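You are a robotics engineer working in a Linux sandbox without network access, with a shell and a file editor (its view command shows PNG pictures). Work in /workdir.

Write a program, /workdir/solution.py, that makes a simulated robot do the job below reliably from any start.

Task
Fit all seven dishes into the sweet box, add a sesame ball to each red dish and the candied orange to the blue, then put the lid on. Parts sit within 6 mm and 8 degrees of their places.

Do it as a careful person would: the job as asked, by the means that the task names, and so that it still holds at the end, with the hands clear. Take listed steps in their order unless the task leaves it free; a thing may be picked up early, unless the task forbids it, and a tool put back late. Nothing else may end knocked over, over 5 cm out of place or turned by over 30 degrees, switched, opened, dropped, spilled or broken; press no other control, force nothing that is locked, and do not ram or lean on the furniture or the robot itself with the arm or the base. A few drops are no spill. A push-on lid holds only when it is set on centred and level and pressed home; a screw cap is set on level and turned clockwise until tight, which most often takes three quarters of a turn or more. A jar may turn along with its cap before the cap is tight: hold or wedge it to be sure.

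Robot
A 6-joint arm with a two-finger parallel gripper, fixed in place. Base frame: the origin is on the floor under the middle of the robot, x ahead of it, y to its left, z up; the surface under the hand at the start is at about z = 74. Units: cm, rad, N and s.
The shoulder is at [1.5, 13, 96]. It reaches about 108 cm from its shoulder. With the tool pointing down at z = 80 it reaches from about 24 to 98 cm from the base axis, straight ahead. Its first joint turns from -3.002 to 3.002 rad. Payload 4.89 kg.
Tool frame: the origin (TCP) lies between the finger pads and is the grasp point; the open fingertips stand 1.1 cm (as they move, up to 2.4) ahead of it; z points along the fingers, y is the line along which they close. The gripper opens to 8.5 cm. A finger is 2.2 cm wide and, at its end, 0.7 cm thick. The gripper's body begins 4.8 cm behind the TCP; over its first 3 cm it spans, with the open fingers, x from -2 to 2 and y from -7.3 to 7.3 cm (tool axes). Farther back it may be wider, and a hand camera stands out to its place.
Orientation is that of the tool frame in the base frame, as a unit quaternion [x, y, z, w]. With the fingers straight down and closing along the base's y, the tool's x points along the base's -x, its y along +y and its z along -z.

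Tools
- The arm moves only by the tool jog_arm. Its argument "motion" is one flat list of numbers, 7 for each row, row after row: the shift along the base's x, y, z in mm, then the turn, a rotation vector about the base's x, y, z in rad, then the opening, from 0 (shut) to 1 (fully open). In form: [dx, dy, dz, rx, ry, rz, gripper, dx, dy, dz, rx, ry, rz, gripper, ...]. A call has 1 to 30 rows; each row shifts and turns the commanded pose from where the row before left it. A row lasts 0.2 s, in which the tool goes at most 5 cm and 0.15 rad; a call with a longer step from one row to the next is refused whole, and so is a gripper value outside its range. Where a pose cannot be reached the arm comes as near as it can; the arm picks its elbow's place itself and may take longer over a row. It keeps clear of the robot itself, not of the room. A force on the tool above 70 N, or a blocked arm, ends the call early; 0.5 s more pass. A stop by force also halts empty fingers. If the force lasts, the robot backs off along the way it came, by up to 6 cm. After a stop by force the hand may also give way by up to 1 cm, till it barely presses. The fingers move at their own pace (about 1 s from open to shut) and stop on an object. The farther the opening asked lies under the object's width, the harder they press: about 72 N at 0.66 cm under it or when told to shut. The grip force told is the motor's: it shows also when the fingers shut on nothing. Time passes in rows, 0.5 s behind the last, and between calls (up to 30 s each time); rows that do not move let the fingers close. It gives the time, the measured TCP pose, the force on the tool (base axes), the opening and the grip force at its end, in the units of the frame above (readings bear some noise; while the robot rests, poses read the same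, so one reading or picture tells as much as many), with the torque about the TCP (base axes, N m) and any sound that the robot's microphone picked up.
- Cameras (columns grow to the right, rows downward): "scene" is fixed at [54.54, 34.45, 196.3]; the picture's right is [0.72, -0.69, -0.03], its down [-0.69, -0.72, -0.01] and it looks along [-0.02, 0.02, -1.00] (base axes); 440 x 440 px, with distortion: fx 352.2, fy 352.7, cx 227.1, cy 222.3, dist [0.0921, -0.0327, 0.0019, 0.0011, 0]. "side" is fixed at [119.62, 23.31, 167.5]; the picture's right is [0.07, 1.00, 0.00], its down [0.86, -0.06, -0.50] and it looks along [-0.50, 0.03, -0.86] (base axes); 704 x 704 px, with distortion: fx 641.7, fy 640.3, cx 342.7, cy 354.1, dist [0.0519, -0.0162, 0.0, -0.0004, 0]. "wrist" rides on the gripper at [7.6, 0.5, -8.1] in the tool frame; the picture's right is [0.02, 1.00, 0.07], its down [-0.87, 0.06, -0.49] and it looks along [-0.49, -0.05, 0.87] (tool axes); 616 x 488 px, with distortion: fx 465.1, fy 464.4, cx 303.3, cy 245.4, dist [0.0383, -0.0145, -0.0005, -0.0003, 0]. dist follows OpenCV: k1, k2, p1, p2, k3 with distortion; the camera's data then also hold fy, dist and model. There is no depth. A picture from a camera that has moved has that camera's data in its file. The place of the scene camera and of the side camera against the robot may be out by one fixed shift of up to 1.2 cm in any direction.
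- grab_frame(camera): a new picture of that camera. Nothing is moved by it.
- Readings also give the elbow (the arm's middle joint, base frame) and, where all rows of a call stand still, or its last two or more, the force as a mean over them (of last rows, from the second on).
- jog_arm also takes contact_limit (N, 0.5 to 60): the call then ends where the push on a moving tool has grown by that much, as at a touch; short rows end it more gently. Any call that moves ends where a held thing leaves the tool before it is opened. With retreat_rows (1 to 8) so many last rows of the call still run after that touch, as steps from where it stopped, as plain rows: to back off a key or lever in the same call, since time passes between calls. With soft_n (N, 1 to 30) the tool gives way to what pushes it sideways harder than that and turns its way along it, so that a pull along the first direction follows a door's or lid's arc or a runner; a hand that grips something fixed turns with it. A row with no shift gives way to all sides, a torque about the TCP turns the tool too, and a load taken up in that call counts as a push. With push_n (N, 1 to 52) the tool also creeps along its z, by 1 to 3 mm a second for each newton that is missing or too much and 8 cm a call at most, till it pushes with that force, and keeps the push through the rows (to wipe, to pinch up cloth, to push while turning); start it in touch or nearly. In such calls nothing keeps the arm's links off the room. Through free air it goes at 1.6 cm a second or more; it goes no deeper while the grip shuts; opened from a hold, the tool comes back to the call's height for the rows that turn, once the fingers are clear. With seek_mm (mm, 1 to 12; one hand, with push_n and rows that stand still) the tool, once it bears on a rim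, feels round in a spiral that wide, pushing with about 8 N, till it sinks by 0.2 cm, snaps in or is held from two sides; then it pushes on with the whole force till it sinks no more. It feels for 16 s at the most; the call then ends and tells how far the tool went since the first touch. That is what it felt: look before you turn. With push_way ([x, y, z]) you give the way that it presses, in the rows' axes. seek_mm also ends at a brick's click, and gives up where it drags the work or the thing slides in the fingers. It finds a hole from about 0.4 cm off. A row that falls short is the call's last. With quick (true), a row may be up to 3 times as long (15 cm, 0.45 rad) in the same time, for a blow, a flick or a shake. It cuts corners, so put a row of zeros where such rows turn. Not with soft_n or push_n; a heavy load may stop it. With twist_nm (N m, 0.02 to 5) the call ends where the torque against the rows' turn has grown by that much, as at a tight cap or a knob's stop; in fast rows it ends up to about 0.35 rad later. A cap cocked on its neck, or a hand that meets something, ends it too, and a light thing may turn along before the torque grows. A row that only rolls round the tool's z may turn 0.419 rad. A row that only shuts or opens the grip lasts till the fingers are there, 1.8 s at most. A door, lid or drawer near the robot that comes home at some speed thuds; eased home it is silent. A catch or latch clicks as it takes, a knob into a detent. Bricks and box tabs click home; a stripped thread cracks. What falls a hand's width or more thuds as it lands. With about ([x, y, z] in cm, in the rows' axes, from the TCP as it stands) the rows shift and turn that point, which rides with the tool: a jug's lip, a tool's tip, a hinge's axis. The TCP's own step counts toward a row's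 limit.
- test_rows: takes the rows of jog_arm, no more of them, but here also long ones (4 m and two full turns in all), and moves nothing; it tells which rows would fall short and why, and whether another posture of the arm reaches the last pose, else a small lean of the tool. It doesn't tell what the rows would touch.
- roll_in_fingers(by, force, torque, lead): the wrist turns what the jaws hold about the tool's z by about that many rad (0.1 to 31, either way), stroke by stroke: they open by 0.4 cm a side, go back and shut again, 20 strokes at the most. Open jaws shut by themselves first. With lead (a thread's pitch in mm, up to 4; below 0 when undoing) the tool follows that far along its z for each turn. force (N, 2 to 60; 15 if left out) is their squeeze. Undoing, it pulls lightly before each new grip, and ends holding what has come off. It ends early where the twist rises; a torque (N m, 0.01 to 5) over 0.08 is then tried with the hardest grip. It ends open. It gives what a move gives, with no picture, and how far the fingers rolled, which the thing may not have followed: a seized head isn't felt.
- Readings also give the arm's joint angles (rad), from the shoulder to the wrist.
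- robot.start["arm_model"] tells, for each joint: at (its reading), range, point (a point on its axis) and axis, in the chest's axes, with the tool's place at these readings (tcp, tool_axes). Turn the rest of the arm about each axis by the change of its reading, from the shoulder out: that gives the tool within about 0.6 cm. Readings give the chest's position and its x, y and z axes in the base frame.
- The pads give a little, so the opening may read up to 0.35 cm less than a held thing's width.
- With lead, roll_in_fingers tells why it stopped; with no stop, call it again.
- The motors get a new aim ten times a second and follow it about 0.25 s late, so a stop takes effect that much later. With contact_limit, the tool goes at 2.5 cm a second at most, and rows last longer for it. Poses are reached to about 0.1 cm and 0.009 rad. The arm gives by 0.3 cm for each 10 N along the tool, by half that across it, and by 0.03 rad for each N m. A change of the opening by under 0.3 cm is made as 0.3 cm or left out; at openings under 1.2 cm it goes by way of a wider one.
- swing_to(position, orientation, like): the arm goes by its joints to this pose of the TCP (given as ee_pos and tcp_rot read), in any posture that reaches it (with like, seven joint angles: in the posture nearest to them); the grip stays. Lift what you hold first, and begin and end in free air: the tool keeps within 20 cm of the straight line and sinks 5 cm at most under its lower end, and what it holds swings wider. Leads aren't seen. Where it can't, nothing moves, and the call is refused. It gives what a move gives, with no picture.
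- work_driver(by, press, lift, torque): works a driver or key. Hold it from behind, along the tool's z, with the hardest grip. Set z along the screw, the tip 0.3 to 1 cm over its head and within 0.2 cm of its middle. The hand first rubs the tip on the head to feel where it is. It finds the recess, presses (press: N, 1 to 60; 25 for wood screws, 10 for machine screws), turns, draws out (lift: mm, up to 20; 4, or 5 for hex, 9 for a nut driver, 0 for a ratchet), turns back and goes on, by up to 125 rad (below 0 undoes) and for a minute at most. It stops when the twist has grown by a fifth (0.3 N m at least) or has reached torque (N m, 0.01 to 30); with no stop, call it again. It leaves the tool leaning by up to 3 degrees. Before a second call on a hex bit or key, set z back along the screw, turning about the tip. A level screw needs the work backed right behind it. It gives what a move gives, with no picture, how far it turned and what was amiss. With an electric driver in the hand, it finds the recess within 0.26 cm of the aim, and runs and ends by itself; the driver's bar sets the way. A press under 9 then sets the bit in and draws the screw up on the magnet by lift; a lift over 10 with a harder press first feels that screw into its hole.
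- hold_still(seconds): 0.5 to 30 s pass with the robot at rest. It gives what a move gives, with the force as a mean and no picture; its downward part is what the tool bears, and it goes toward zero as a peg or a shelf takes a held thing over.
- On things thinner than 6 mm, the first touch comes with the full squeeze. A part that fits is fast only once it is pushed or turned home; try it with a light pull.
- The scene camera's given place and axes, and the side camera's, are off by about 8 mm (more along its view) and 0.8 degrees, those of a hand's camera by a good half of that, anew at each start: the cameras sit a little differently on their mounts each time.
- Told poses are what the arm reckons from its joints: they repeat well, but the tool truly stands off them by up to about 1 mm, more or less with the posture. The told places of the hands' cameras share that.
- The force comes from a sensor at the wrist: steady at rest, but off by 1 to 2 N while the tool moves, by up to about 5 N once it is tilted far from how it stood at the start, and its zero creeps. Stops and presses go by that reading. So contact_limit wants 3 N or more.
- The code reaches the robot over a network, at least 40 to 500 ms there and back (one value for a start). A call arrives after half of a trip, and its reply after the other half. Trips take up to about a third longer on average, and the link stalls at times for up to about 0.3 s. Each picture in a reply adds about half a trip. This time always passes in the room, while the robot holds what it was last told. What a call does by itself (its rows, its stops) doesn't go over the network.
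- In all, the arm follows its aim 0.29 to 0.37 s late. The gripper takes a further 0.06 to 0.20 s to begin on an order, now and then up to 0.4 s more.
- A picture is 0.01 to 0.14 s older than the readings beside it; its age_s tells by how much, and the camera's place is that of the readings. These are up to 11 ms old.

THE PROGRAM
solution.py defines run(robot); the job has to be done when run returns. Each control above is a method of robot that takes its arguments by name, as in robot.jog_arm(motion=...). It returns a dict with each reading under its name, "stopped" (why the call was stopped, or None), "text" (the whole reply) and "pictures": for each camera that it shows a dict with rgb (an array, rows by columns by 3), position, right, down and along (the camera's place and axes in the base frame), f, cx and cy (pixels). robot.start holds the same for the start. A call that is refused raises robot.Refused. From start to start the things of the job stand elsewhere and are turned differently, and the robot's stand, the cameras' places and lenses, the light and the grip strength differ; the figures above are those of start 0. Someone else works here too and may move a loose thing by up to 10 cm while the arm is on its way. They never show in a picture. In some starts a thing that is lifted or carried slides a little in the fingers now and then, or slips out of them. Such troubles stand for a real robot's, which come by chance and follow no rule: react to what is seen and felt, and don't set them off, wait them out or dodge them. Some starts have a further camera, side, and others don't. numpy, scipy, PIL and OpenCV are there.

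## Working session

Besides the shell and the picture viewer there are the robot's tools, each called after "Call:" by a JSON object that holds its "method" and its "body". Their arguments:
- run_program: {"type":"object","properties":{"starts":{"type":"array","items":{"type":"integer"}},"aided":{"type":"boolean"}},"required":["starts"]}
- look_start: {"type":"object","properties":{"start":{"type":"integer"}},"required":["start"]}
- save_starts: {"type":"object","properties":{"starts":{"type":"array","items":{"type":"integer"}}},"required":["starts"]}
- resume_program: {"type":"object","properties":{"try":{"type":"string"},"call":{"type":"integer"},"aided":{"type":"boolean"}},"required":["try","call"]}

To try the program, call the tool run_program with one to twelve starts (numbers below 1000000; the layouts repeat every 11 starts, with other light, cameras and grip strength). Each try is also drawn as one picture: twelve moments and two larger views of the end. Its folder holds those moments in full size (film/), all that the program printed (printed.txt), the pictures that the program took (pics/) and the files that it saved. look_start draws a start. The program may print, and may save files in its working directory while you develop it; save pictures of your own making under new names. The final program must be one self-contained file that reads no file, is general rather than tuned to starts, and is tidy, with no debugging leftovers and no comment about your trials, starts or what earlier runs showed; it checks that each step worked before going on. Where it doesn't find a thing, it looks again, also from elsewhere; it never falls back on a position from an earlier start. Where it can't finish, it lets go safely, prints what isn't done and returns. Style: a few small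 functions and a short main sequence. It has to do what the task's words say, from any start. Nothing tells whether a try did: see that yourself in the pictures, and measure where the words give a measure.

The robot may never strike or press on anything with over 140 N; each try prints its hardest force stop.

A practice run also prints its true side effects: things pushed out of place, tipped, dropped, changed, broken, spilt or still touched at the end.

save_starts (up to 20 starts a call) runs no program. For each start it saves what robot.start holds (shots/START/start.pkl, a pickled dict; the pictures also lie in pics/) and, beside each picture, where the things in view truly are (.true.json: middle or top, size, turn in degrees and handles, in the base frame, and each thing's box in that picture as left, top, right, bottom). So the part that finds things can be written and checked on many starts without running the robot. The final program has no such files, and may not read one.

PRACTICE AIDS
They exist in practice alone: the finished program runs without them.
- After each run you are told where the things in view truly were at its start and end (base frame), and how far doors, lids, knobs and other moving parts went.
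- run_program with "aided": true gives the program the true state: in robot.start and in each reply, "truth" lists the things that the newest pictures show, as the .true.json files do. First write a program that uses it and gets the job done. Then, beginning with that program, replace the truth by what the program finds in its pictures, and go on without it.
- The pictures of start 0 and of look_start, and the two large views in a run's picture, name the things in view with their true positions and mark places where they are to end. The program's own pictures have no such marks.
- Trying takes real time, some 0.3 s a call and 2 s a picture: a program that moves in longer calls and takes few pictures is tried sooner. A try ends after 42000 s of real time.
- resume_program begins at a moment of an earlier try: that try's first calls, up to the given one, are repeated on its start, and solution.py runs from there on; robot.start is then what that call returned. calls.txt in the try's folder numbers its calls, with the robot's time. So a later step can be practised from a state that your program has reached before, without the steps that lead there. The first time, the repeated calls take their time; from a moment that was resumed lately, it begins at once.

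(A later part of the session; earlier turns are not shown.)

```bash
cd /workdir && wc -l src/* && cat src/1_shapes.py src/2_*.py
```

```text
  225 src/1_shapes.py
  258 src/2_vision.py
  106 src/3_arm.py
  235 src/4_bench.py
  274 src/5_handling.py
   50 src/6_main.py
 1148 total
"""Packs the seven tangram dishes into the sweet box, adds the sweets and puts the lid on.

Lengths are in cm and poses are 4x4 matrices in the base frame. A thing's own frame lies under
its foot. The shapes below are proportions: their size, the table's height and the seat of the
wrist camera are measured anew in every run.
"""
from collections import Counter
from contextlib import suppress
from copy import copy
from dataclasses import dataclass
from itertools import chain, product

import cv2
import numpy as np
from scipy.ndimage import gaussian_filter1d
from scipy.spatial.transform import Rotation

inv, norm = np.linalg.inv, np.linalg.norm
QUARTER = np.pi / 2


class Mishap(Exception):
    """A step went wrong, and may be tried again."""


class Stuck(Exception):
    """The job cannot go on."""


# ---------------------------------------------------------------- poses

def frame(rotation, position):
    pose = np.eye(4)
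    pose[:3, :3], pose[:3, 3] = rotation, position
    return pose


def shift(x=0.0, y=0.0, z=0.0):
    return frame(np.eye(3), (x, y, z))


def turn(x=0.0, y=0.0, z=0.0):
    return frame(cv2.Rodrigues(np.array([x, y, z], float))[0], 0)


def apply(pose, points):
    return np.asarray(points) @ pose[:3, :3].T + pose[:3, 3]


def at_height(points, z):
    points = np.asarray(points, float)
    return np.concatenate([points, np.zeros_like(points[..., :1]) + z], -1)


def yaw_of(pose):
    return np.arctan2(pose[1, 0] - pose[0, 1], pose[0, 0] + pose[1, 1])


def tilt_of(pose):
    return np.arctan2(norm(pose[:2, 2]), pose[2, 2])


def apart(a, b):
    return norm(a[:2, 3] - b[:2, 3])


def levelled(pose, z):
    return shift(*pose[:2, 3], z) @ turn(z=yaw_of(pose))


def twist(start, end):
    return Rotation.from_matrix(end[:3, :3] @ start[:3, :3].T).as_rotvec()


def blend(start, end, share):
    return frame((turn(*twist(start, end) * share) @ start)[:3, :3], (start + (end - start) * share)[:3, 3])


def line(start, end, step):
    count = int(max(norm((end - start)[:3, 3]) / step, norm(twist(start, end)) / 0.12)) + 1
    return [blend(start, end, (k + 1) / count) for k in range(count)]


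def directions(count):
    angles = np.arange(count) * 2 * np.pi / count
    return np.column_stack([np.cos(angles), np.sin(angles)])


# ---------------------------------------------------------------- shapes

CELL = 4.64                      # a quarter of the side of the finished tangram
WALL_OUT, WALL_IN = 0.08, 0.385  # a dish's wall, measured inward from its tangram tile
DISH_TOP, DISH_FLOOR = 2.97, 0.33
BOX_FLOOR, BOX_RIM = 0.72, 2.05
LID_TOP, KNOB_TOP, KNOB_WIDTH = 4.78, 6.95, 2.75
SWEET_RADIUS, BALL_TOP, ORANGE_TOP = 1.88, 3.33, 1.78

TRIANGLE = np.array([(-1, 0), (1, 0), (0, 1)]) - (0, 2 ** 0.5 - 1)
SQUARE = np.array([(-1, -1), (1, -1), (1, 1), (-1, 1)])
OUTLINE = {
    "large": TRIANGLE * CELL * 2,
    "medium": TRIANGLE * CELL * 2 ** 0.5,
    "small": TRIANGLE * CELL,
    "square": SQUARE * CELL / 2 ** 0.5,
    "slanted": np.array([(-0.5, -0.5), (1.5, -0.5), (0.5, 0.5), (-1.5, 0.5)]) * CELL,
    "ball": directions(12) * SWEET_RADIUS,
    "orange": directions(12) * SWEET_RADIUS,
    "box": SQUARE * 10.93,
    "lid": SQUARE * 10.55,
}
DISHES, SWEETS = ("large", "medium", "small", "square", "slanted"), ("ball", "orange")
TOP = dict.fromkeys(DISHES, DISH_TOP) | {"ball": BALL_TOP, "orange": ORANGE_TOP, "box": BOX_RIM, "lid": LID_TOP}
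SYMMETRY = dict.fromkeys(DISHES, 1) | dict.fromkeys(SWEETS, 16) | {"square": 4, "slanted": 2, "box": 4, "lid": 4}
WALL = dict.fromkeys(DISHES, WALL_IN) | {"box": 1.58}  # the other things are solid

GOLD, RED, WARM, GREEN = (0.2, 0.8, -0.9), (1.0, -0.6, -0.4), (1.0, 0.2, -0.6), (0.0, 1.0, -0.3)
CHANNEL = dict.fromkeys(DISHES, GOLD) | dict.fromkeys(SWEETS, WARM) | {"box": RED, "lid": GREEN}


def sides(polygon):
    """Start, direction, outward normal and length of each side."""
    for start, end in zip(polygon, np.roll(polygon, -1, 0)):
        along = (end - start) / norm(end - start)
        yield start, along, np.array([along[1], -along[0]]), norm(end - start)


def inset(polygon, by):
    normals = np.array([side[2] for side in sides(polygon)])
    before = np.roll(normals, 1, 0)
    return polygon - by * (normals + before) / (1 + (normals * before).sum(1, keepdims=True))


def along_sides(polygon, step):
    """Rows of (x, y, normal x, normal y) along a polygon, sparing its corners."""
    return np.array([[*(start + along * s), *normal] for start, along, normal, length in sides(polygon)
                     for s in np.linspace(0.75, length - 0.75, int(length / step))])


def wall_stations(kind):
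    return along_sides(inset(OUTLINE[kind], (WALL_IN + WALL_OUT) / 2), 0.5)


def around(centre, count):
    return np.array([[*centre, *normal] for normal in directions(count)])


def edge(stations, section, sign):
    """An outline: a cross-section of (outward, up) corners, repeated at each station.

    sign tells whether the thing's colour channel rises or falls outward across it.
    """
    section = np.resize(np.array(section, float), (7, 2))
    corners = at_height(stations[:, None, :2] + stations[:, None, 2:] * section[:, :1], section[:, 1:])
    return corners, at_height(sign * stations[:, 2:], 0)


def edges_of(kind):
    """The edges that a thing is known by: a dish's or the box's rim, the lid's pattern, a sweet's outline."""
    if kind in DISHES:
        edges = [edge(along_sides(inset(OUTLINE[kind], WALL_IN), 0.3), [(0, DISH_TOP)], 1)]
    elif kind == "box":
        rim = along_sides(SQUARE * 9.35, 0.6)
        edges = [edge(rim, [(0.15, BOX_RIM), (0, 1.8), (0, BOX_FLOOR)], 1),
                 edge(rim, [(0.57, 1.8), (0.41, BOX_RIM), (0.57, BOX_FLOOR)], -1)]
    elif kind == "lid":
        border, ring = along_sides(SQUARE * 8.85, 0.7), around((0, 0), 40)
        edges = [edge(border, [(-0.08 * sign, LID_TOP)], sign) for sign in (1, -1)]
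        edges += [edge(ring, [(3.1 - 0.08 * sign, LID_TOP)], sign) for sign in (1, -1)]
        edges += [edge(around(flower, 12), [(0.47, LID_TOP)], 1) for flower in SQUARE * 5.565]
    elif kind == "ball":
        latitudes = (0, 0.3, -0.3, 0.6, -0.6, 1, -1)
        section = [(SWEET_RADIUS * np.cos(a), BALL_TOP * (1 + np.sin(a)) / 2) for a in latitudes]
        edges = [edge(around((0, 0), 48), section, -1)]
    else:
        edges = [edge(around((0, 0), 48), [(SWEET_RADIUS, 1.15), (1.83, 1.68), (1.83, 0.63)], -1)]
    return [np.concatenate(part) for part in zip(*edges)]


EDGES = {kind: edges_of(kind) for kind in OUTLINE}
FACES = {kind: np.array([[*normal, normal @ start] for start, _, normal, _ in sides(outline)])
         for kind, outline in OUTLINE.items()}


@dataclass(eq=False)
class Thing:
    """A shape at a pose; score tells how well the pictures bear it out."""
    kind: str
    pose: np.ndarray
    size: float
    score: float = 0.0

    @property
    def middle(self):
        return apply(self.pose, (0, 0, TOP[self.kind] / 2 * self.size))

    def at(self, pose):
        return Thing(self.kind, pose, self.size)

    def twins(self):
        """The thing in each of the turns in which it looks the same."""
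        count = SYMMETRY[self.kind]
        return [self.at(self.pose @ turn(z=2 * np.pi * k / count)) for k in range(count)]

    def turned_like(self, pose):
        return min(self.twins(), key=lambda twin: norm(twist(pose, twin.pose)))

    def corners(self):
        prism = np.vstack([at_height(OUTLINE[self.kind], z) for z in (0, TOP[self.kind])])
        return apply(self.pose, prism * self.size)

    def foot(self):
        """Points round its bottom edge."""
        return apply(self.pose, at_height(along_sides(OUTLINE[self.kind], 0.9)[:, :2] * self.size, 0))

    def outside(self, points):
        """How far each point lies outside its outline; below 0 inside."""
        faces = FACES[self.kind]
        return (apply(inv(self.pose), points)[..., :2] @ faces[:, :2].T - faces[:, 2] * self.size).max(-1)

    def gap(self, points):
        """How near the points come to its walls."""
        outside, above = self.outside(points), apply(inv(self.pose), points)[:, 2] - TOP[self.kind] * self.size
        return np.max([outside, above, -outside - WALL.get(self.kind, np.inf) * self.size], axis=0).min()


# ---------------------------------------------------------------- pictures

GRID = 4  # cells per cm in the top views that shapes are searched in


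def tip_reach(opening):
    """How far the fingertips stand ahead of the TCP."""
    return np.interp(opening, (1.3, 2.5, 3.8, 5.1, 8.5), (2.44, 2.42, 2.3, 2.08, 1.1))


def finger_blocks(opening):
    """Corners of blocks that enclose the fingers and their knuckles, in the tool frame."""
    half, tip = opening / 2, tip_reach(opening)
    pad = list(product((-1.2, 1.2), (half - 0.05, half + 1.45), (tip - 3.8, tip + 0.1)))
    knuckle = [*product((-1.5, 1.5), (half - 0.05, half + 1.9), [tip - 3.6]),
               *product((-2, 2), (half / 2, half / 2 + 5.2), [-4.8])]
    return [np.array(block) * (1, side, 1) for block in (pad, knuckle) for side in (1, -1)]


class View:
    """A picture with its camera. `seat` is the camera's true pose within its told one."""

    def __init__(self, picture, seat=np.eye(4)):
        self.lens, self.seat = picture, seat
        self.rgb = picture["rgb"].astype(np.float32)
        self.told = frame(np.column_stack([picture[k] for k in ("right", "down", "along")]), picture["position"])
        self.clear = np.zeros(self.rgb.shape[:2], np.uint8)
        self.clear[3:-3, 3:-3] = 1

    @property
    def pose(self):
        return self.told @ self.seat

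    def pixels(self, points):
        """Where points given in the camera's frame lie in the picture."""
        lens, depth = self.lens, np.maximum(points[..., 2], 0.5)
        k1, k2, p1, p2, k3 = lens.get("dist", np.zeros(5))
        x, y = points[..., 0] / depth, points[..., 1] / depth
        r = np.minimum(x * x + y * y, 1.5)
        radial = 1 + r * (k1 + r * (k2 + r * k3)) + 2 * (p1 * y + p2 * x)
        return np.stack([lens["f"] * (x * radial + p2 * r) + lens["cx"],
                         lens.get("fy", lens["f"]) * (y * radial + p1 * r) + lens["cy"]], -1)

    def project(self, points):
        return self.pixels(apply(inv(self.pose), points))

    def shows(self, points):
        return sample(self.clear, self.project(points), cv2.INTER_NEAREST) > 0

    def without(self, solids):
        """The view, less what the solids cover; each is given by its corners."""
        view = copy(self)
        view.clear = self.clear.copy()
        for corners in solids:
            hull = cv2.convexHull(np.clip(self.project(corners), -9000, 9000).astype(np.int32))
            cv2.fillConvexPoly(view.clear, hull, 0)
        return view

    def zoom(self, point):
        """Pixels per cm at a point."""
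        return self.lens["f"] / norm(point - self.pose[:3, 3])


def sample(image, pixels, how=cv2.INTER_LINEAR):
    grid = pixels.reshape(len(pixels), -1, 2).astype(np.float32)
    values = cv2.remap(image, grid, None, how, borderMode=cv2.BORDER_REPLICATE)
    return values.reshape(pixels.shape[:-1] + image.shape[2:])


def top_view(view, z):
    """The picture laid onto the plane at height z: colours, a mask and each cell's place."""
    coarse = np.mgrid[-60:130:3, -130:130:3].reshape(2, -1).T
    coarse = coarse[view.shows(at_height(coarse, z)) & (norm(coarse, axis=1) < 130)]
    low, high = coarse.min(0) - 3, coarse.max(0) + 3
    ticks = [np.arange(a, b, 1 / GRID) for a, b in zip(low, high)]
    places = at_height(np.stack(np.meshgrid(*ticks), -1), z)
    blur = max(0.01, 0.35 * (view.lens["f"] / (view.pose[2, 3] - z) / GRID - 1))
    colours = sample(cv2.GaussianBlur(view.rgb, None, blur), view.project(places), cv2.INTER_CUBIC)
    return colours, view.shows(places), places


def rise_maps(image, valid):
    """For 24 directions: how clearly the image rises that way at or beside each cell, 0 to 100."""
    gx, gy = (cv2.Sobel(image, cv2.CV_32F, *axis, scale=1 / 8) for axis in ((1, 0), (0, 1)))
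    maps = []
    for x, y in directions(24).tolist():
        rise = np.maximum(gx * x + gy * y - 1.5 * abs(gx * y - gy * x) - 2, 0)
        rise = np.where(valid, 100 * rise / (rise + 5), np.float32(20))
        maps.append((0.7 * cv2.dilate(rise, np.ones((3, 3))) + 0.3 * rise).astype(np.uint16))
    return maps


def match(maps, kind, size):
    """Slides and turns a shape's edges over the rise maps: best score and yaw of each cell."""
    corners, normals = EDGES[kind]
    chosen = np.linspace(0, len(normals) - 1, 40).astype(int)
    points, normals = corners[chosen, 0] * size, normals[chosen]
    radius = norm(points[:, :2], axis=1).max()
    pad, (rows, columns) = int(radius * GRID) + 2, maps[0].shape
    maps = [np.pad(rise, pad, constant_values=20) for rise in maps]
    best, best_yaw = np.zeros((rows, columns), np.uint16), np.zeros((rows, columns))
    for yaw in np.arange(0, 2 * np.pi / SYMMETRY[kind], 0.45 / radius):
        offsets = np.rint(apply(turn(z=yaw), points)[:, :2] * GRID).astype(int) + pad
        ways = (apply(turn(z=yaw), normals)[:, :2] @ directions(24).T).argmax(1)
        total = np.zeros_like(best)
        for (x, y), way in zip(offsets, ways):
            total += maps[way][y:y + rows, x:x + columns]
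        best_yaw[total > best] = yaw
        best = np.maximum(best, total)
    return best / (100 * len(points)), best_yaw


def candidates(view, kinds, foot, size, count=3):
    """The best matches in a picture for kinds of things that share a colour channel."""
    z = foot + EDGES[kinds[0]][0][0, 0, 2] * size
    colours, valid, places = top_view(view, z)
    maps, found = rise_maps(colours @ np.float32(CHANNEL[kinds[0]]), valid), []
    for kind in kinds:
        scores, yaws = match(maps, kind, size)
        for _ in range(count):
            cell = np.unravel_index(scores.argmax(), scores.shape)
            found.append(Thing(kind, shift(*places[cell][:2], foot) @ turn(z=yaws[cell]), size, scores[cell]))
            cv2.circle(scores, (int(cell[1]), int(cell[0])), 3 * GRID, 0, -1)
    return sorted(found, key=lambda thing: -thing.score)


def outline_in(view, thing):
    """Where a thing's edges should show, and the direction in which each should rise."""
    corners, normals = EDGES[thing.kind]
    pose = inv(view.pose) @ thing.pose
    pixels = view.pixels(apply(pose, corners * thing.size))
    tangents = np.cross((0, 0, 0.05), normals)
    along = view.pixels(apply(pose, corners[:, 0] * thing.size + tangents)) - pixels[:, 0]
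    across = along[:, ::-1] * (-1, 1) / (norm(along, axis=1, keepdims=True) + 1e-9)
    outermost = np.einsum("nkc,nc->nk", pixels, across).argmin(1)
    return pixels[np.arange(len(pixels)), outermost], across


def find_edges(view, thing, reach):
    """Looks for each edge point within `reach` cm: offsets in pixels, found, in sight."""
    pixels, across = outline_in(view, thing)
    span = max(3.0, reach * view.zoom(thing.pose[:3, 3]))
    steps = np.arange(-span - 2, span + 2.1, 0.5)
    probes = pixels[:, None] + across[:, None] * steps[:, None]
    profiles = sample(view.rgb, probes, cv2.INTER_CUBIC) @ CHANNEL[thing.kind]
    clear = sample(view.clear, probes, cv2.INTER_NEAREST)
    rise = 2 * gaussian_filter1d(profiles, 1.4, axis=1, order=1, mode="nearest") * clear
    crests = rise * (rise >= np.roll(rise, 1, 1)) * (rise >= np.roll(rise, -1, 1))
    peak = (crests * (1 - 0.3 * abs(steps) / span))[:, 3:-3].argmax(1) + 3
    before, top, after = (rise[np.arange(len(peak)), peak + k] for k in (-1, 0, 1))
    offsets = steps[peak] + 0.25 * np.clip((after - before) / np.maximum(2 * top - before - after, 1e-6), -1, 1)
    in_sight = clear[:, abs(steps) < 3].all(1)
    return offsets, in_sight & (top > 2.5) & (top >= np.maximum(before, after)) & (before * after != 0), in_sight


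def agreement(view, thing):
    """The share of a thing's edge points in sight that the picture confirms, and their number."""
    tolerance = 0.3 if thing.kind in SWEETS else 0.06
    offsets, found, in_sight = find_edges(view, thing, 1.5 * tolerance)
    confirmed = found & (abs(offsets) < max(1.2, tolerance * view.zoom(thing.pose[:3, 3])))
    return confirmed.sum() / max(in_sight.sum(), 16), in_sight.mean()


def align(sightings, spread, reaches):
    """The parameters x for which the (view, thing) pairs of sightings(x) meet the pictures' edges.

    spread tells how far from 0 each parameter is likely to lie.
    """
    x, prior = np.zeros(len(spread)), np.diag(1 / np.square(spread))
    for reach in reaches:
        pairs = sightings(x)
        offsets, found, _ = map(np.concatenate, zip(*(find_edges(*pair, reach) for pair in pairs)))
        pixels, across = map(np.concatenate, zip(*(outline_in(*pair) for pair in pairs)))
        nudged = [np.concatenate([outline_in(*pair)[0] for pair in sightings(x + d)]) for d in 1e-5 * np.eye(len(x))]
        slopes = ((np.array(nudged) - pixels) * across).sum(2).T / 1e-5
        step = np.zeros_like(x)
        for _ in range(8 if found.any() else 0):
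            misses = offsets - slopes @ step
            weights = found / (1 + (misses / (2 * max(1.0, np.median(abs(misses[found]))))) ** 2) ** 2
            step = np.linalg.solve(slopes.T * weights @ slopes + prior, slopes.T * weights @ offsets - prior @ x)
        x = x + step
    return x


FLAT = (1, 1, 1e-4, 1e-5, 1e-5, 0.2)  # spreads of x, y, z and the turns about them
SEATED = (1, 1, 0.01, 1e-4, 1e-4, 0.2)
FREE = (1, 1, 0.5, 0.1, 0.1, 0.2)
NEAR = (0.4, 0.25, 0.12, 0.08)        # how far edges are looked for, round by round
FAR = (1.2, 0.8, 0.6) + NEAR
PROOF = dict.fromkeys(DISHES, (0.84, 0.9)) | {  # least shares of a thing's edges: confirmed, in sight
    "large": (0.84, 0.7), "ball": (0.8, 0.9), "orange": (0.75, 0.9), "box": (0.84, 0.2), "lid": (0.75, 0.3)}


def correction(sightings, pivot, spread, reaches):
    """The one motion, in the axes of `pivot`, that fits the (view, thing) pairs to the pictures."""
    def motion(x):
        return pivot @ shift(*x[:3]) @ turn(*x[3:]) @ inv(pivot)

    def moved(x):
        return [(view, thing.at(motion(x) @ thing.pose)) for view, thing in sightings]

    return motion(align(moved, spread, reaches))


def kind_of_sweet(view, sweet):
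    """Tells the speckled ball from the plain orange, and both from the lid's flowers with their dark hearts."""
    grid = np.stack(np.meshgrid(*[np.linspace(-1, 1, 31)] * 2), -1)
    centre = view.project(apply(sweet.pose, (0, 0, BALL_TOP / 2 * sweet.size)))
    patch = sample(view.rgb, centre + grid * view.zoom(sweet.middle), cv2.INTER_CUBIC)[..., 1:].sum(2)
    fine, coarse = (cv2.GaussianBlur(patch, None, blur) / np.median(patch) for blur in (1, 3))
    if coarse[9:-9, 9:-9].min() < 0.7:
        return None
    return "ball" if np.std(fine - coarse) > 0.032 else "orange"


def looks_right(view, thing):
    """Whether a sweet has the skin of its kind, and a dish, unlike a gap between dishes, a gold rim all round."""
    if thing.kind in DISHES:
        rim = apply(thing.pose, at_height(wall_stations(thing.kind)[:, :2], DISH_TOP) * thing.size)
        gold = sample(view.rgb, view.project(rim[view.shows(rim)])) @ GOLD
        return np.percentile(gold, 25) > 0.5 * np.percentile(gold, 75)
    return thing.kind not in SWEETS or kind_of_sweet(view, thing) == thing.kind


def refine(views, guess, spread=FLAT, reaches=NEAR, pivot=None):
    """The guess, shifted and turned to fit the pictures, and scored."""
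    if guess.kind in SWEETS:
        spread, reaches = (*spread[:3], 1e-5, 1e-5, 1e-5), np.maximum(reaches, 0.3)
    pivot = guess.pose if pivot is None else pivot
    thing = guess.at(correction([(view, guess) for view in views], pivot, spread, reaches) @ guess.pose)
    thing.score = min(agreement(view, thing)[0] for view in views)
    return thing


def confirm(views, guess, spread=FLAT, reaches=NEAR):
    """The fitted guess if the pictures show it beyond doubt, else None."""
    thing, (score, in_sight) = refine(views, guess, spread, reaches), PROOF[guess.kind]
    shares = [agreement(view, thing)[1] / in_sight for view in views]
    fits = thing.score >= score and max(shares) >= 1 and min(shares) >= 0.75
    return thing if fits and all(looks_right(view, thing) for view in views) else None


def calibrate(groups, reaches):
    """Fits the camera's seat, the table's height and the size of things to (thing, views) groups."""
    seat = groups[0][1][0].seat

    def sightings(x):
        pairs = []
        for (thing, views), own in zip(groups, x[8:].reshape(-1, 3)):
            fitted = Thing(thing.kind, thing.pose @ shift(*own[:2], x[6]) @ turn(z=own[2]), thing.size + x[7])
            for view in views:
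                view.seat = seat @ shift(*x[:3]) @ turn(*x[3:6])
                pairs.append((view, fitted))
        return pairs

    return sightings(align(sightings, [0.3] * 3 + [0.006] * 3 + [1, 0.03] + [1, 1, 0.1] * len(groups), reaches))
```

```bash
cd /workdir && cat src/3_arm.py src/4_bench.py
```

```text
# ---------------------------------------------------------------- the arm

UPPER_ARM, FOREARM, ARM_OFFSET, WRIST_LINK, HAND = 42.5, 39.2, 12.7, 10.0, 24.2
FULL_OPENING = 8.5
DOWN = turn(y=np.pi)


class Arm:
    """Moves the tool to poses, and keeps track of the pose that it was last told."""

    def __init__(self, robot):
        self.robot, self.reading = robot, robot.start
        self.shoulder = np.add(robot.start["chest position"], robot.start["arm_model"]["point"][0])
        self.aim, self.opening = self.tool, FULL_OPENING

    @property
    def tool(self):
        return frame(Rotation.from_quat(self.reading["tcp_rot"]).as_matrix(), self.reading["ee_pos"])

    @property
    def width(self):
        return self.reading["gripper_width"]

    @property
    def squeeze(self):
        return self.reading["gripper_force"]

    def bearing(self, point):
        return np.arctan2(point[1] - self.shoulder[1], point[0] - self.shoulder[0])

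    def posture(self, pose):
        """A tool pose as the arm's heading and stretch, the TCP's height and the wrist's angles."""
        x, y, _ = pose[:3, 3] - HAND * pose[:3, 2] - self.shoulder
        radius = np.sqrt(max(x * x + y * y - ARM_OFFSET ** 2, 1.0))
        heading = np.arctan2(y, x) - np.arctan2(ARM_OFFSET, radius)
        pitch, roll, spin = Rotation.from_matrix((turn(z=-heading) @ pose @ DOWN)[:3, :3]).as_euler("YXZ")
        return np.array([heading, radius - WRIST_LINK * np.cos(pitch), pose[2, 3], pitch, roll, spin])

    def pose_of(self, posture):
        heading, stretch, height, pitch, roll, spin = posture
        axes = turn(z=heading) @ turn(y=pitch) @ turn(x=roll) @ turn(z=spin) @ DOWN
        wrist = self.shoulder + apply(turn(z=heading), (stretch + WRIST_LINK * np.cos(pitch), ARM_OFFSET, 0))
        return shift(*(wrist + HAND * axes[:3, 2])[:2], height) @ axes

    def reaches(self, *poses):
        for _, stretch, height, pitch, roll, spin in map(self.posture, poses):
            rise = height - self.shoulder[2] + HAND * np.cos(pitch) * np.cos(roll) + WRIST_LINK * np.sin(pitch)
            span = np.hypot(stretch, rise)
            wrist_free = -0.9 < pitch < 0.6 and abs(roll) < 0.7 and abs(spin) < 2.97
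            if not (wrist_free and 17 < span < UPPER_ARM + FOREARM - 0.4):
                return False
            bend = np.arccos((UPPER_ARM ** 2 + span ** 2 - FOREARM ** 2) / (2 * UPPER_ARM * span))
            if np.arctan2(stretch, rise) - bend < -0.22:  # the upper arm would lean back against the stand
                return False
        return True

    def follow(self, poses, **options):
        """One row for each pose. False if the arm ended short of the last."""
        rows = []
        for before, after in zip([self.aim] + poses, poses):
            rows.append([*(10 * (after - before)[:3, 3]), *twist(before, after), self.opening / FULL_OPENING])
        for first in range(0, len(rows), 30):
            self.reading = self.robot.jog_arm(motion=np.ravel(rows[first:first + 30]).tolist(), **options)
            if self.reading["stopped"] or "out of reach" in self.reading["text"]:
                self.aim = self.tool
                self.rest()
                return False
        self.aim = poses[-1]
        return True

    def move(self, pose, step=2.0, **options):
        return self.follow(line(self.aim, pose, step), **options)

    def arc(self, start, end, count):
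        """Poses round the base from start to end. The tool's lean spins with it, so a load stays level."""
        postures = np.linspace(self.posture(start), self.posture(end), count + 1)
        spins = np.exp(1j * postures[:, 5])
        leans = (postures[:, 4] + 1j * postures[:, 3]) / spins
        leans = np.linspace(leans[0], leans[-1], count + 1) * spins
        postures[:, 3], postures[:, 4] = leans.imag, leans.real
        return [self.pose_of(posture) for posture in postures]

    def travel(self, pose, height, step=4.0):
        """Rises to at least `height`, swings round the base and comes down on the pose."""
        start, end = (shift(z=max(0, height - p[2, 3])) @ p for p in (self.aim, pose))
        rough = self.arc(start, end, 10)
        length = 10 * max(max(norm((b - a)[:3, 3]), 23 * norm((b - a)[:3, :3])) for a, b in zip(rough, rough[1:]))
        arc = self.arc(start, end, int(length / step) + 1)[1:]
        return self.follow(line(self.aim, start, step / 2) + arc + line(end, pose, step / 2))

    def grip(self, opening):
        self.opening = opening
        self.follow([self.aim])

    def squeezes(self, count):
        """Readings of the grip force, one after the other."""
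        for _ in range(count):
            yield self.squeeze
            self.rest()

    def rest(self):
        """Lets the arm settle, and draws the reckoned aim toward the measured pose."""
        self.reading = self.robot.hold_still(seconds=0.5)
        self.aim = blend(self.aim, self.tool, 0.7)


# ---------------------------------------------------------------- what is where

@dataclass(frozen=True)
class Place:
    """Where a part belongs in the box; x and y are in cells."""
    name: str
    kind: str
    x: float
    y: float
    yaw: float
    z: float = BOX_FLOOR


INRADIUS = 2 ** 0.5 - 1
TANGRAM = [  # in an order that leaves each dish a free wall to be held by
    Place("first red dish", "large", 0, 2 - 2 * INRADIUS, np.pi),
    Place("second red dish", "large", 2 - 2 * INRADIUS, 0, QUARTER),
    Place("inner small dish", "small", 0, INRADIUS - 1, 0),
    Place("blue dish", "square", -1, 0, QUARTER / 2),
    Place("slanted dish", "slanted", 0.5, -1.5, 0),
    Place("outer small dish", "small", INRADIUS - 2, 1, -QUARTER),
    Place("medium dish", "medium", -1 - INRADIUS, -1 - INRADIUS, 1.5 * QUARTER),
]
DISH_OF = {
    Place("first sesame ball", "ball", 0, -0.08, 0, DISH_FLOOR): TANGRAM[0],
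    Place("second sesame ball", "ball", 0, -0.08, 0, DISH_FLOOR): TANGRAM[1],
    Place("candied orange", "orange", 0, 0, 0, DISH_FLOOR): TANGRAM[3],
}
CONTENTS, LID = TANGRAM + list(DISH_OF), Place("lid", "lid", 0, 0, 0)

ROUGH_TABLE = 74.0
SURVEY = [(42, 0), (45, 0.65), (68, 0.95), (68, 0.5), (95, 0.7), (96, 0.33),  # radius, angle from the box
          (96, 0), (96, -0.33), (95, -0.7), (68, -0.5), (68, -0.95), (45, -0.65)]
ORBIT = [(-2.6, 0.55, 1), (-1.3, 0.1, 1), (0, 0.6, 1), (1.2, 0.55, 1.2), (2.4, 0.1, 1)]  # heading, lean, distance
CLOSE_UP = {"lid": 36, "box": 36, "large": 30, "medium": 26, "slanted": 26,  # viewing distance, biggest thing first
            "square": 24, "small": 24, "ball": 24, "orange": 24}


class Bench:
    """The table, the box and the things around it, as the cameras last showed them."""

    def __init__(self, robot):
        self.robot, self.arm = robot, Arm(robot)
        self.bracket = inv(self.arm.tool) @ self.grab("wrist").told
        self.seat, self.box = np.eye(4), Thing("box", shift(60, 0, ROUGH_TABLE), 1.05)
        self.loose, self.packed, self.ground = [], {}, []

    @property
    def table(self):
        return self.box.pose[2, 3]

    @property
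    def size(self):
        return self.box.size

    @property
    def skyline(self):
        """The height of the tallest thing."""
        return self.table + (BOX_FLOOR + KNOB_TOP) * self.size

    def goal(self, place):
        base = self.box.pose
        if place in DISH_OF:
            dish = self.packed.get(DISH_OF[place]) or self.goal(DISH_OF[place])
            base = levelled(dish.pose, self.table + BOX_FLOOR * self.size)
        position = np.array([place.x * CELL, place.y * CELL, place.z]) * self.size
        return Thing(place.kind, base @ shift(*position) @ turn(z=place.yaw), self.size)

    def missing(self):
        return [place for place in CONTENTS + [LID] if place not in self.packed]

    def is_packed(self, thing):
        return any(other.kind == thing.kind and norm(other.middle - thing.middle) < 1 for other in self.packed.values())

    def is_over_box(self, thing):
        return self.box.outside([thing.middle, *thing.foot()]).min() < -0.5

    def others(self, thing):
        return [other for other in (self.box, *self.loose, *self.packed.values()) if other is not thing]

    def grab(self, camera, seat=np.eye(4)):
        return View(self.robot.grab_frame(camera=camera)["pictures"][camera], seat)

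    def picture(self):
        self.arm.rest()
        return self.grab("wrist", self.seat).without(apply(self.arm.tool, finger_blocks(self.arm.width)))

    def look_at(self, point, distance, heading=0.0, lean=0.15):
        """A wrist picture with the point above the fingers, taken as nearly as asked."""
        eye, height = self.bracket @ turn(x=0.1), self.skyline + 5
        leans, headings = (0, 0.15, -0.15, 0.3, -0.3, 0.45, -0.45, 0.6, 0.75), (0, 0.5, -0.5, 1, -1, 2, -2)
        options = product(leans, headings, (1, 0.85, 0.7))
        for more_lean, more_heading, nearer in sorted(options, key=lambda o: abs(o[0]) + abs(o[1]) / 2 - o[2]):
            sight = turn(z=self.arm.bearing(point) + heading + more_heading) @ turn(y=-lean - more_lean) @ DOWN
            pose = shift(*point) @ sight @ turn(z=QUARTER) @ shift(z=-distance * nearer) @ inv(eye)
            pose = shift(z=max(0, height - pose[2, 3])) @ pose
            if self.arm.reaches(pose):
                self.arm.travel(self.arm.pose_of(self.arm.posture(pose)), height)
                break
        return self.picture()

    def look_twice(self, kind, point, heading=0.0):
        return [self.look_at(point, CLOSE_UP[kind], heading + side, 0.3) for side in (-1, 1)]

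    def look_around(self, thing):
        return [self.look_at(thing.middle, CLOSE_UP[thing.kind] * far, heading, lean) for heading, lean, far in ORBIT]

    def overview(self, heading=0.0):
        """Wrist pictures that cover the table to both sides of the box."""
        toward_box = shift(*self.arm.shoulder[:2], self.table) @ turn(z=self.arm.bearing(self.box.middle))
        for radius, angle in SURVEY:
            yield self.look_at(apply(toward_box @ turn(z=angle), (radius, 0, 0)), 46, heading)

    def search(self, kind):
        """Wrist pictures of where the scene camera suspects a thing, then of the whole table from two sides."""
        scene, sizes = self.grab("scene"), self.size * np.arange(0.88, 1.15, 0.03)
        hints = [hint for size in sizes for hint in candidates(scene, [kind], self.table, size, 1)]
        yield self.look_at(max(hints, key=lambda hint: hint.score).middle, 44)
        yield from chain(self.overview(), self.overview(2.2))

    def find_box(self):
        """Finds the box and measures by it the table's height, the size of things and the camera's seat."""
        sizes = self.size * np.arange(0.86, 1.17, 0.02)
        for view in self.search("box"):
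            guesses = [candidates(view, ["box"], self.table, size, 1)[0] for size in sizes]
            guess = max(guesses, key=lambda guess: guess.score)
            if guess.score > 0.35:
                views = [view] + self.look_around(guess)
                if self.adopt(calibrate([(guess, views)], (2,) + FAR)):
                    return views
        raise Stuck("the box is nowhere to be seen")

    def adopt(self, sightings):
        """Takes over a calibration if it fits its pictures."""
        fits = np.mean([agreement(*pair)[0] for pair in sightings]) > 0.8
        if fits:
            self.seat, self.box = sightings[0][0].seat, sightings[0][1]
        return fits

    def take_stock(self):
        box_views = self.find_box()
        for view in chain(box_views[:1], self.overview()):
            self.notice(view)
        gauges = [thing for thing in self.loose if thing.kind in ("large", "medium", "square", "slanted")]
        if gauges:
            dish = min(gauges, key=lambda thing: abs(norm(thing.middle[:2]) - 66))
            self.adopt(calibrate([(self.box, box_views), (dish, self.look_around(dish))], NEAR))

    def notice(self, view):
        """Brings the list of the things on the table up to date with a picture."""
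        guesses = chain(*(candidates(view, kinds, self.table, self.size, 5) for kinds in (["lid"], DISHES, SWEETS)))
        seen = []
        for guess in sorted(guesses, key=lambda guess: list(CLOSE_UP).index(guess.kind)):
            if guess.score > 0.45 and all(other.outside(guess.middle) > 0.5 for other in [self.box] + seen):
                seen += filter(None, [confirm([view], guess)])
        unseen = [old for old in self.loose if all(new.outside(old.middle) > 0.5 for new in seen)]
        wanted, self.loose = Counter(place.kind for place in self.missing()), []
        for thing in seen + sorted(unseen, key=lambda old: agreement(view, old)[1]):
            if wanted[thing.kind] > 0:
                wanted[thing.kind] -= 1
                self.loose.append(thing)
        self.ground += [point for thing in [self.box] + seen for point in thing.foot()[:, :2]]

    def forget(self, kind, point):
        self.loose = [old for old in self.loose if old.kind != kind or norm(old.middle - point) > 1]

    def examine(self, kind, point, heading):
        """The loose thing of a kind near a point, also if it lies on others, measured from two sides; or None."""
        views = self.look_twice(kind, point, heading)
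        self.forget(kind, point)
        for view in views:
            self.notice(view)
        for within, rise, view in product((6, np.inf), (0, BOX_FLOOR, 2, 3, 4, 5), views[::-1]):
            guesses = candidates(view, [kind], self.table + rise * self.size, self.size)
            for guess in (guess for guess in guesses if norm((guess.middle - point)[:2]) < within):
                thing = confirm(views, guess, FREE) or confirm(views, guess, FREE, FAR)
                if thing and not self.is_packed(thing):
                    if abs(thing.foot()[:, 2] - self.table).max() < 0.45:
                        thing = refine(views, thing.at(levelled(thing.pose, self.table)))
                    self.loose = [thing] + [old for old in self.loose if norm(old.middle - thing.middle) > 1.5]
                    return thing
        self.forget(kind, point)
        return None

    def find(self, kind):
        """A loose thing of a kind. If none is where it was last seen, looks there from higher up, then all over."""
        wider_views = self.search(kind)
        for heading in (0, 1.5, -1.5) * 10:
            known = [thing for thing in self.loose if thing.kind == kind]
            if not known and (view := next(wider_views, None)):
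                self.notice(view)
                continue
            point = max(known, key=lambda old: (self.is_over_box(old), norm(old.middle[:2])), default=self.box).middle
            if thing := self.examine(kind, point, heading):
                return thing
            self.notice(self.look_at(point, 46, heading))
        raise Stuck(f"no {kind} part is to be seen")

    def filling(self, place, views):
        """The thing that the pictures show sitting in a place, or None."""
        goal = self.goal(place)
        guesses = (guess for view in views for guess in candidates(view, [goal.kind], goal.pose[2, 3], goal.size))
        for thing in filter(None, (confirm(views, guess, SEATED, NEAR[1:]) for guess in chain([goal], guesses))):
            if place in DISH_OF and self.goal(DISH_OF[place]).outside(thing.middle) < -1.5:
                return thing
            thing = thing.turned_like(goal.pose)
            if norm(thing.middle - goal.middle) < 0.45 and norm(twist(goal.pose, thing.pose)) < 0.09:
                return thing
        return None

    def inspect(self):
        """Checks the packed parts unless something lies on them. One that is not in its place is loose again."""
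        views = self.look_twice("box", self.box.middle)
        if any(map(self.is_over_box, self.loose)):
            return
        if LID not in self.packed:
            self.follow_box(views)
        for place in [LID] if LID in self.packed else list(self.packed):
            point = self.goal(place).middle
            if thing := self.filling(place, views) or self.filling(place, self.look_twice(place.kind, point, 1.5)):
                self.packed[place] = thing
            else:
                self.loose.append(self.packed.pop(place))

    def follow_box(self, views):
        """Measures anew where the box stands, in case it was moved."""
        for guess in chain([self.box], (candidates(view, ["box"], self.table, self.size, 1)[0] for view in views)):
            guess = guess.turned_like(self.box.pose)
            contents = [apply(guess.pose @ inv(self.box.pose), self.goal(place).corners()) for place in TANGRAM]
            if box := confirm([view.without(contents) for view in views], guess):
                _d("    box", box.pose[:2, 3], np.ravel([agreement(view.without(contents), box) for view in views]))  # DEBUG
                self.box = box.at(levelled(box.pose, self.table))
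                return
```

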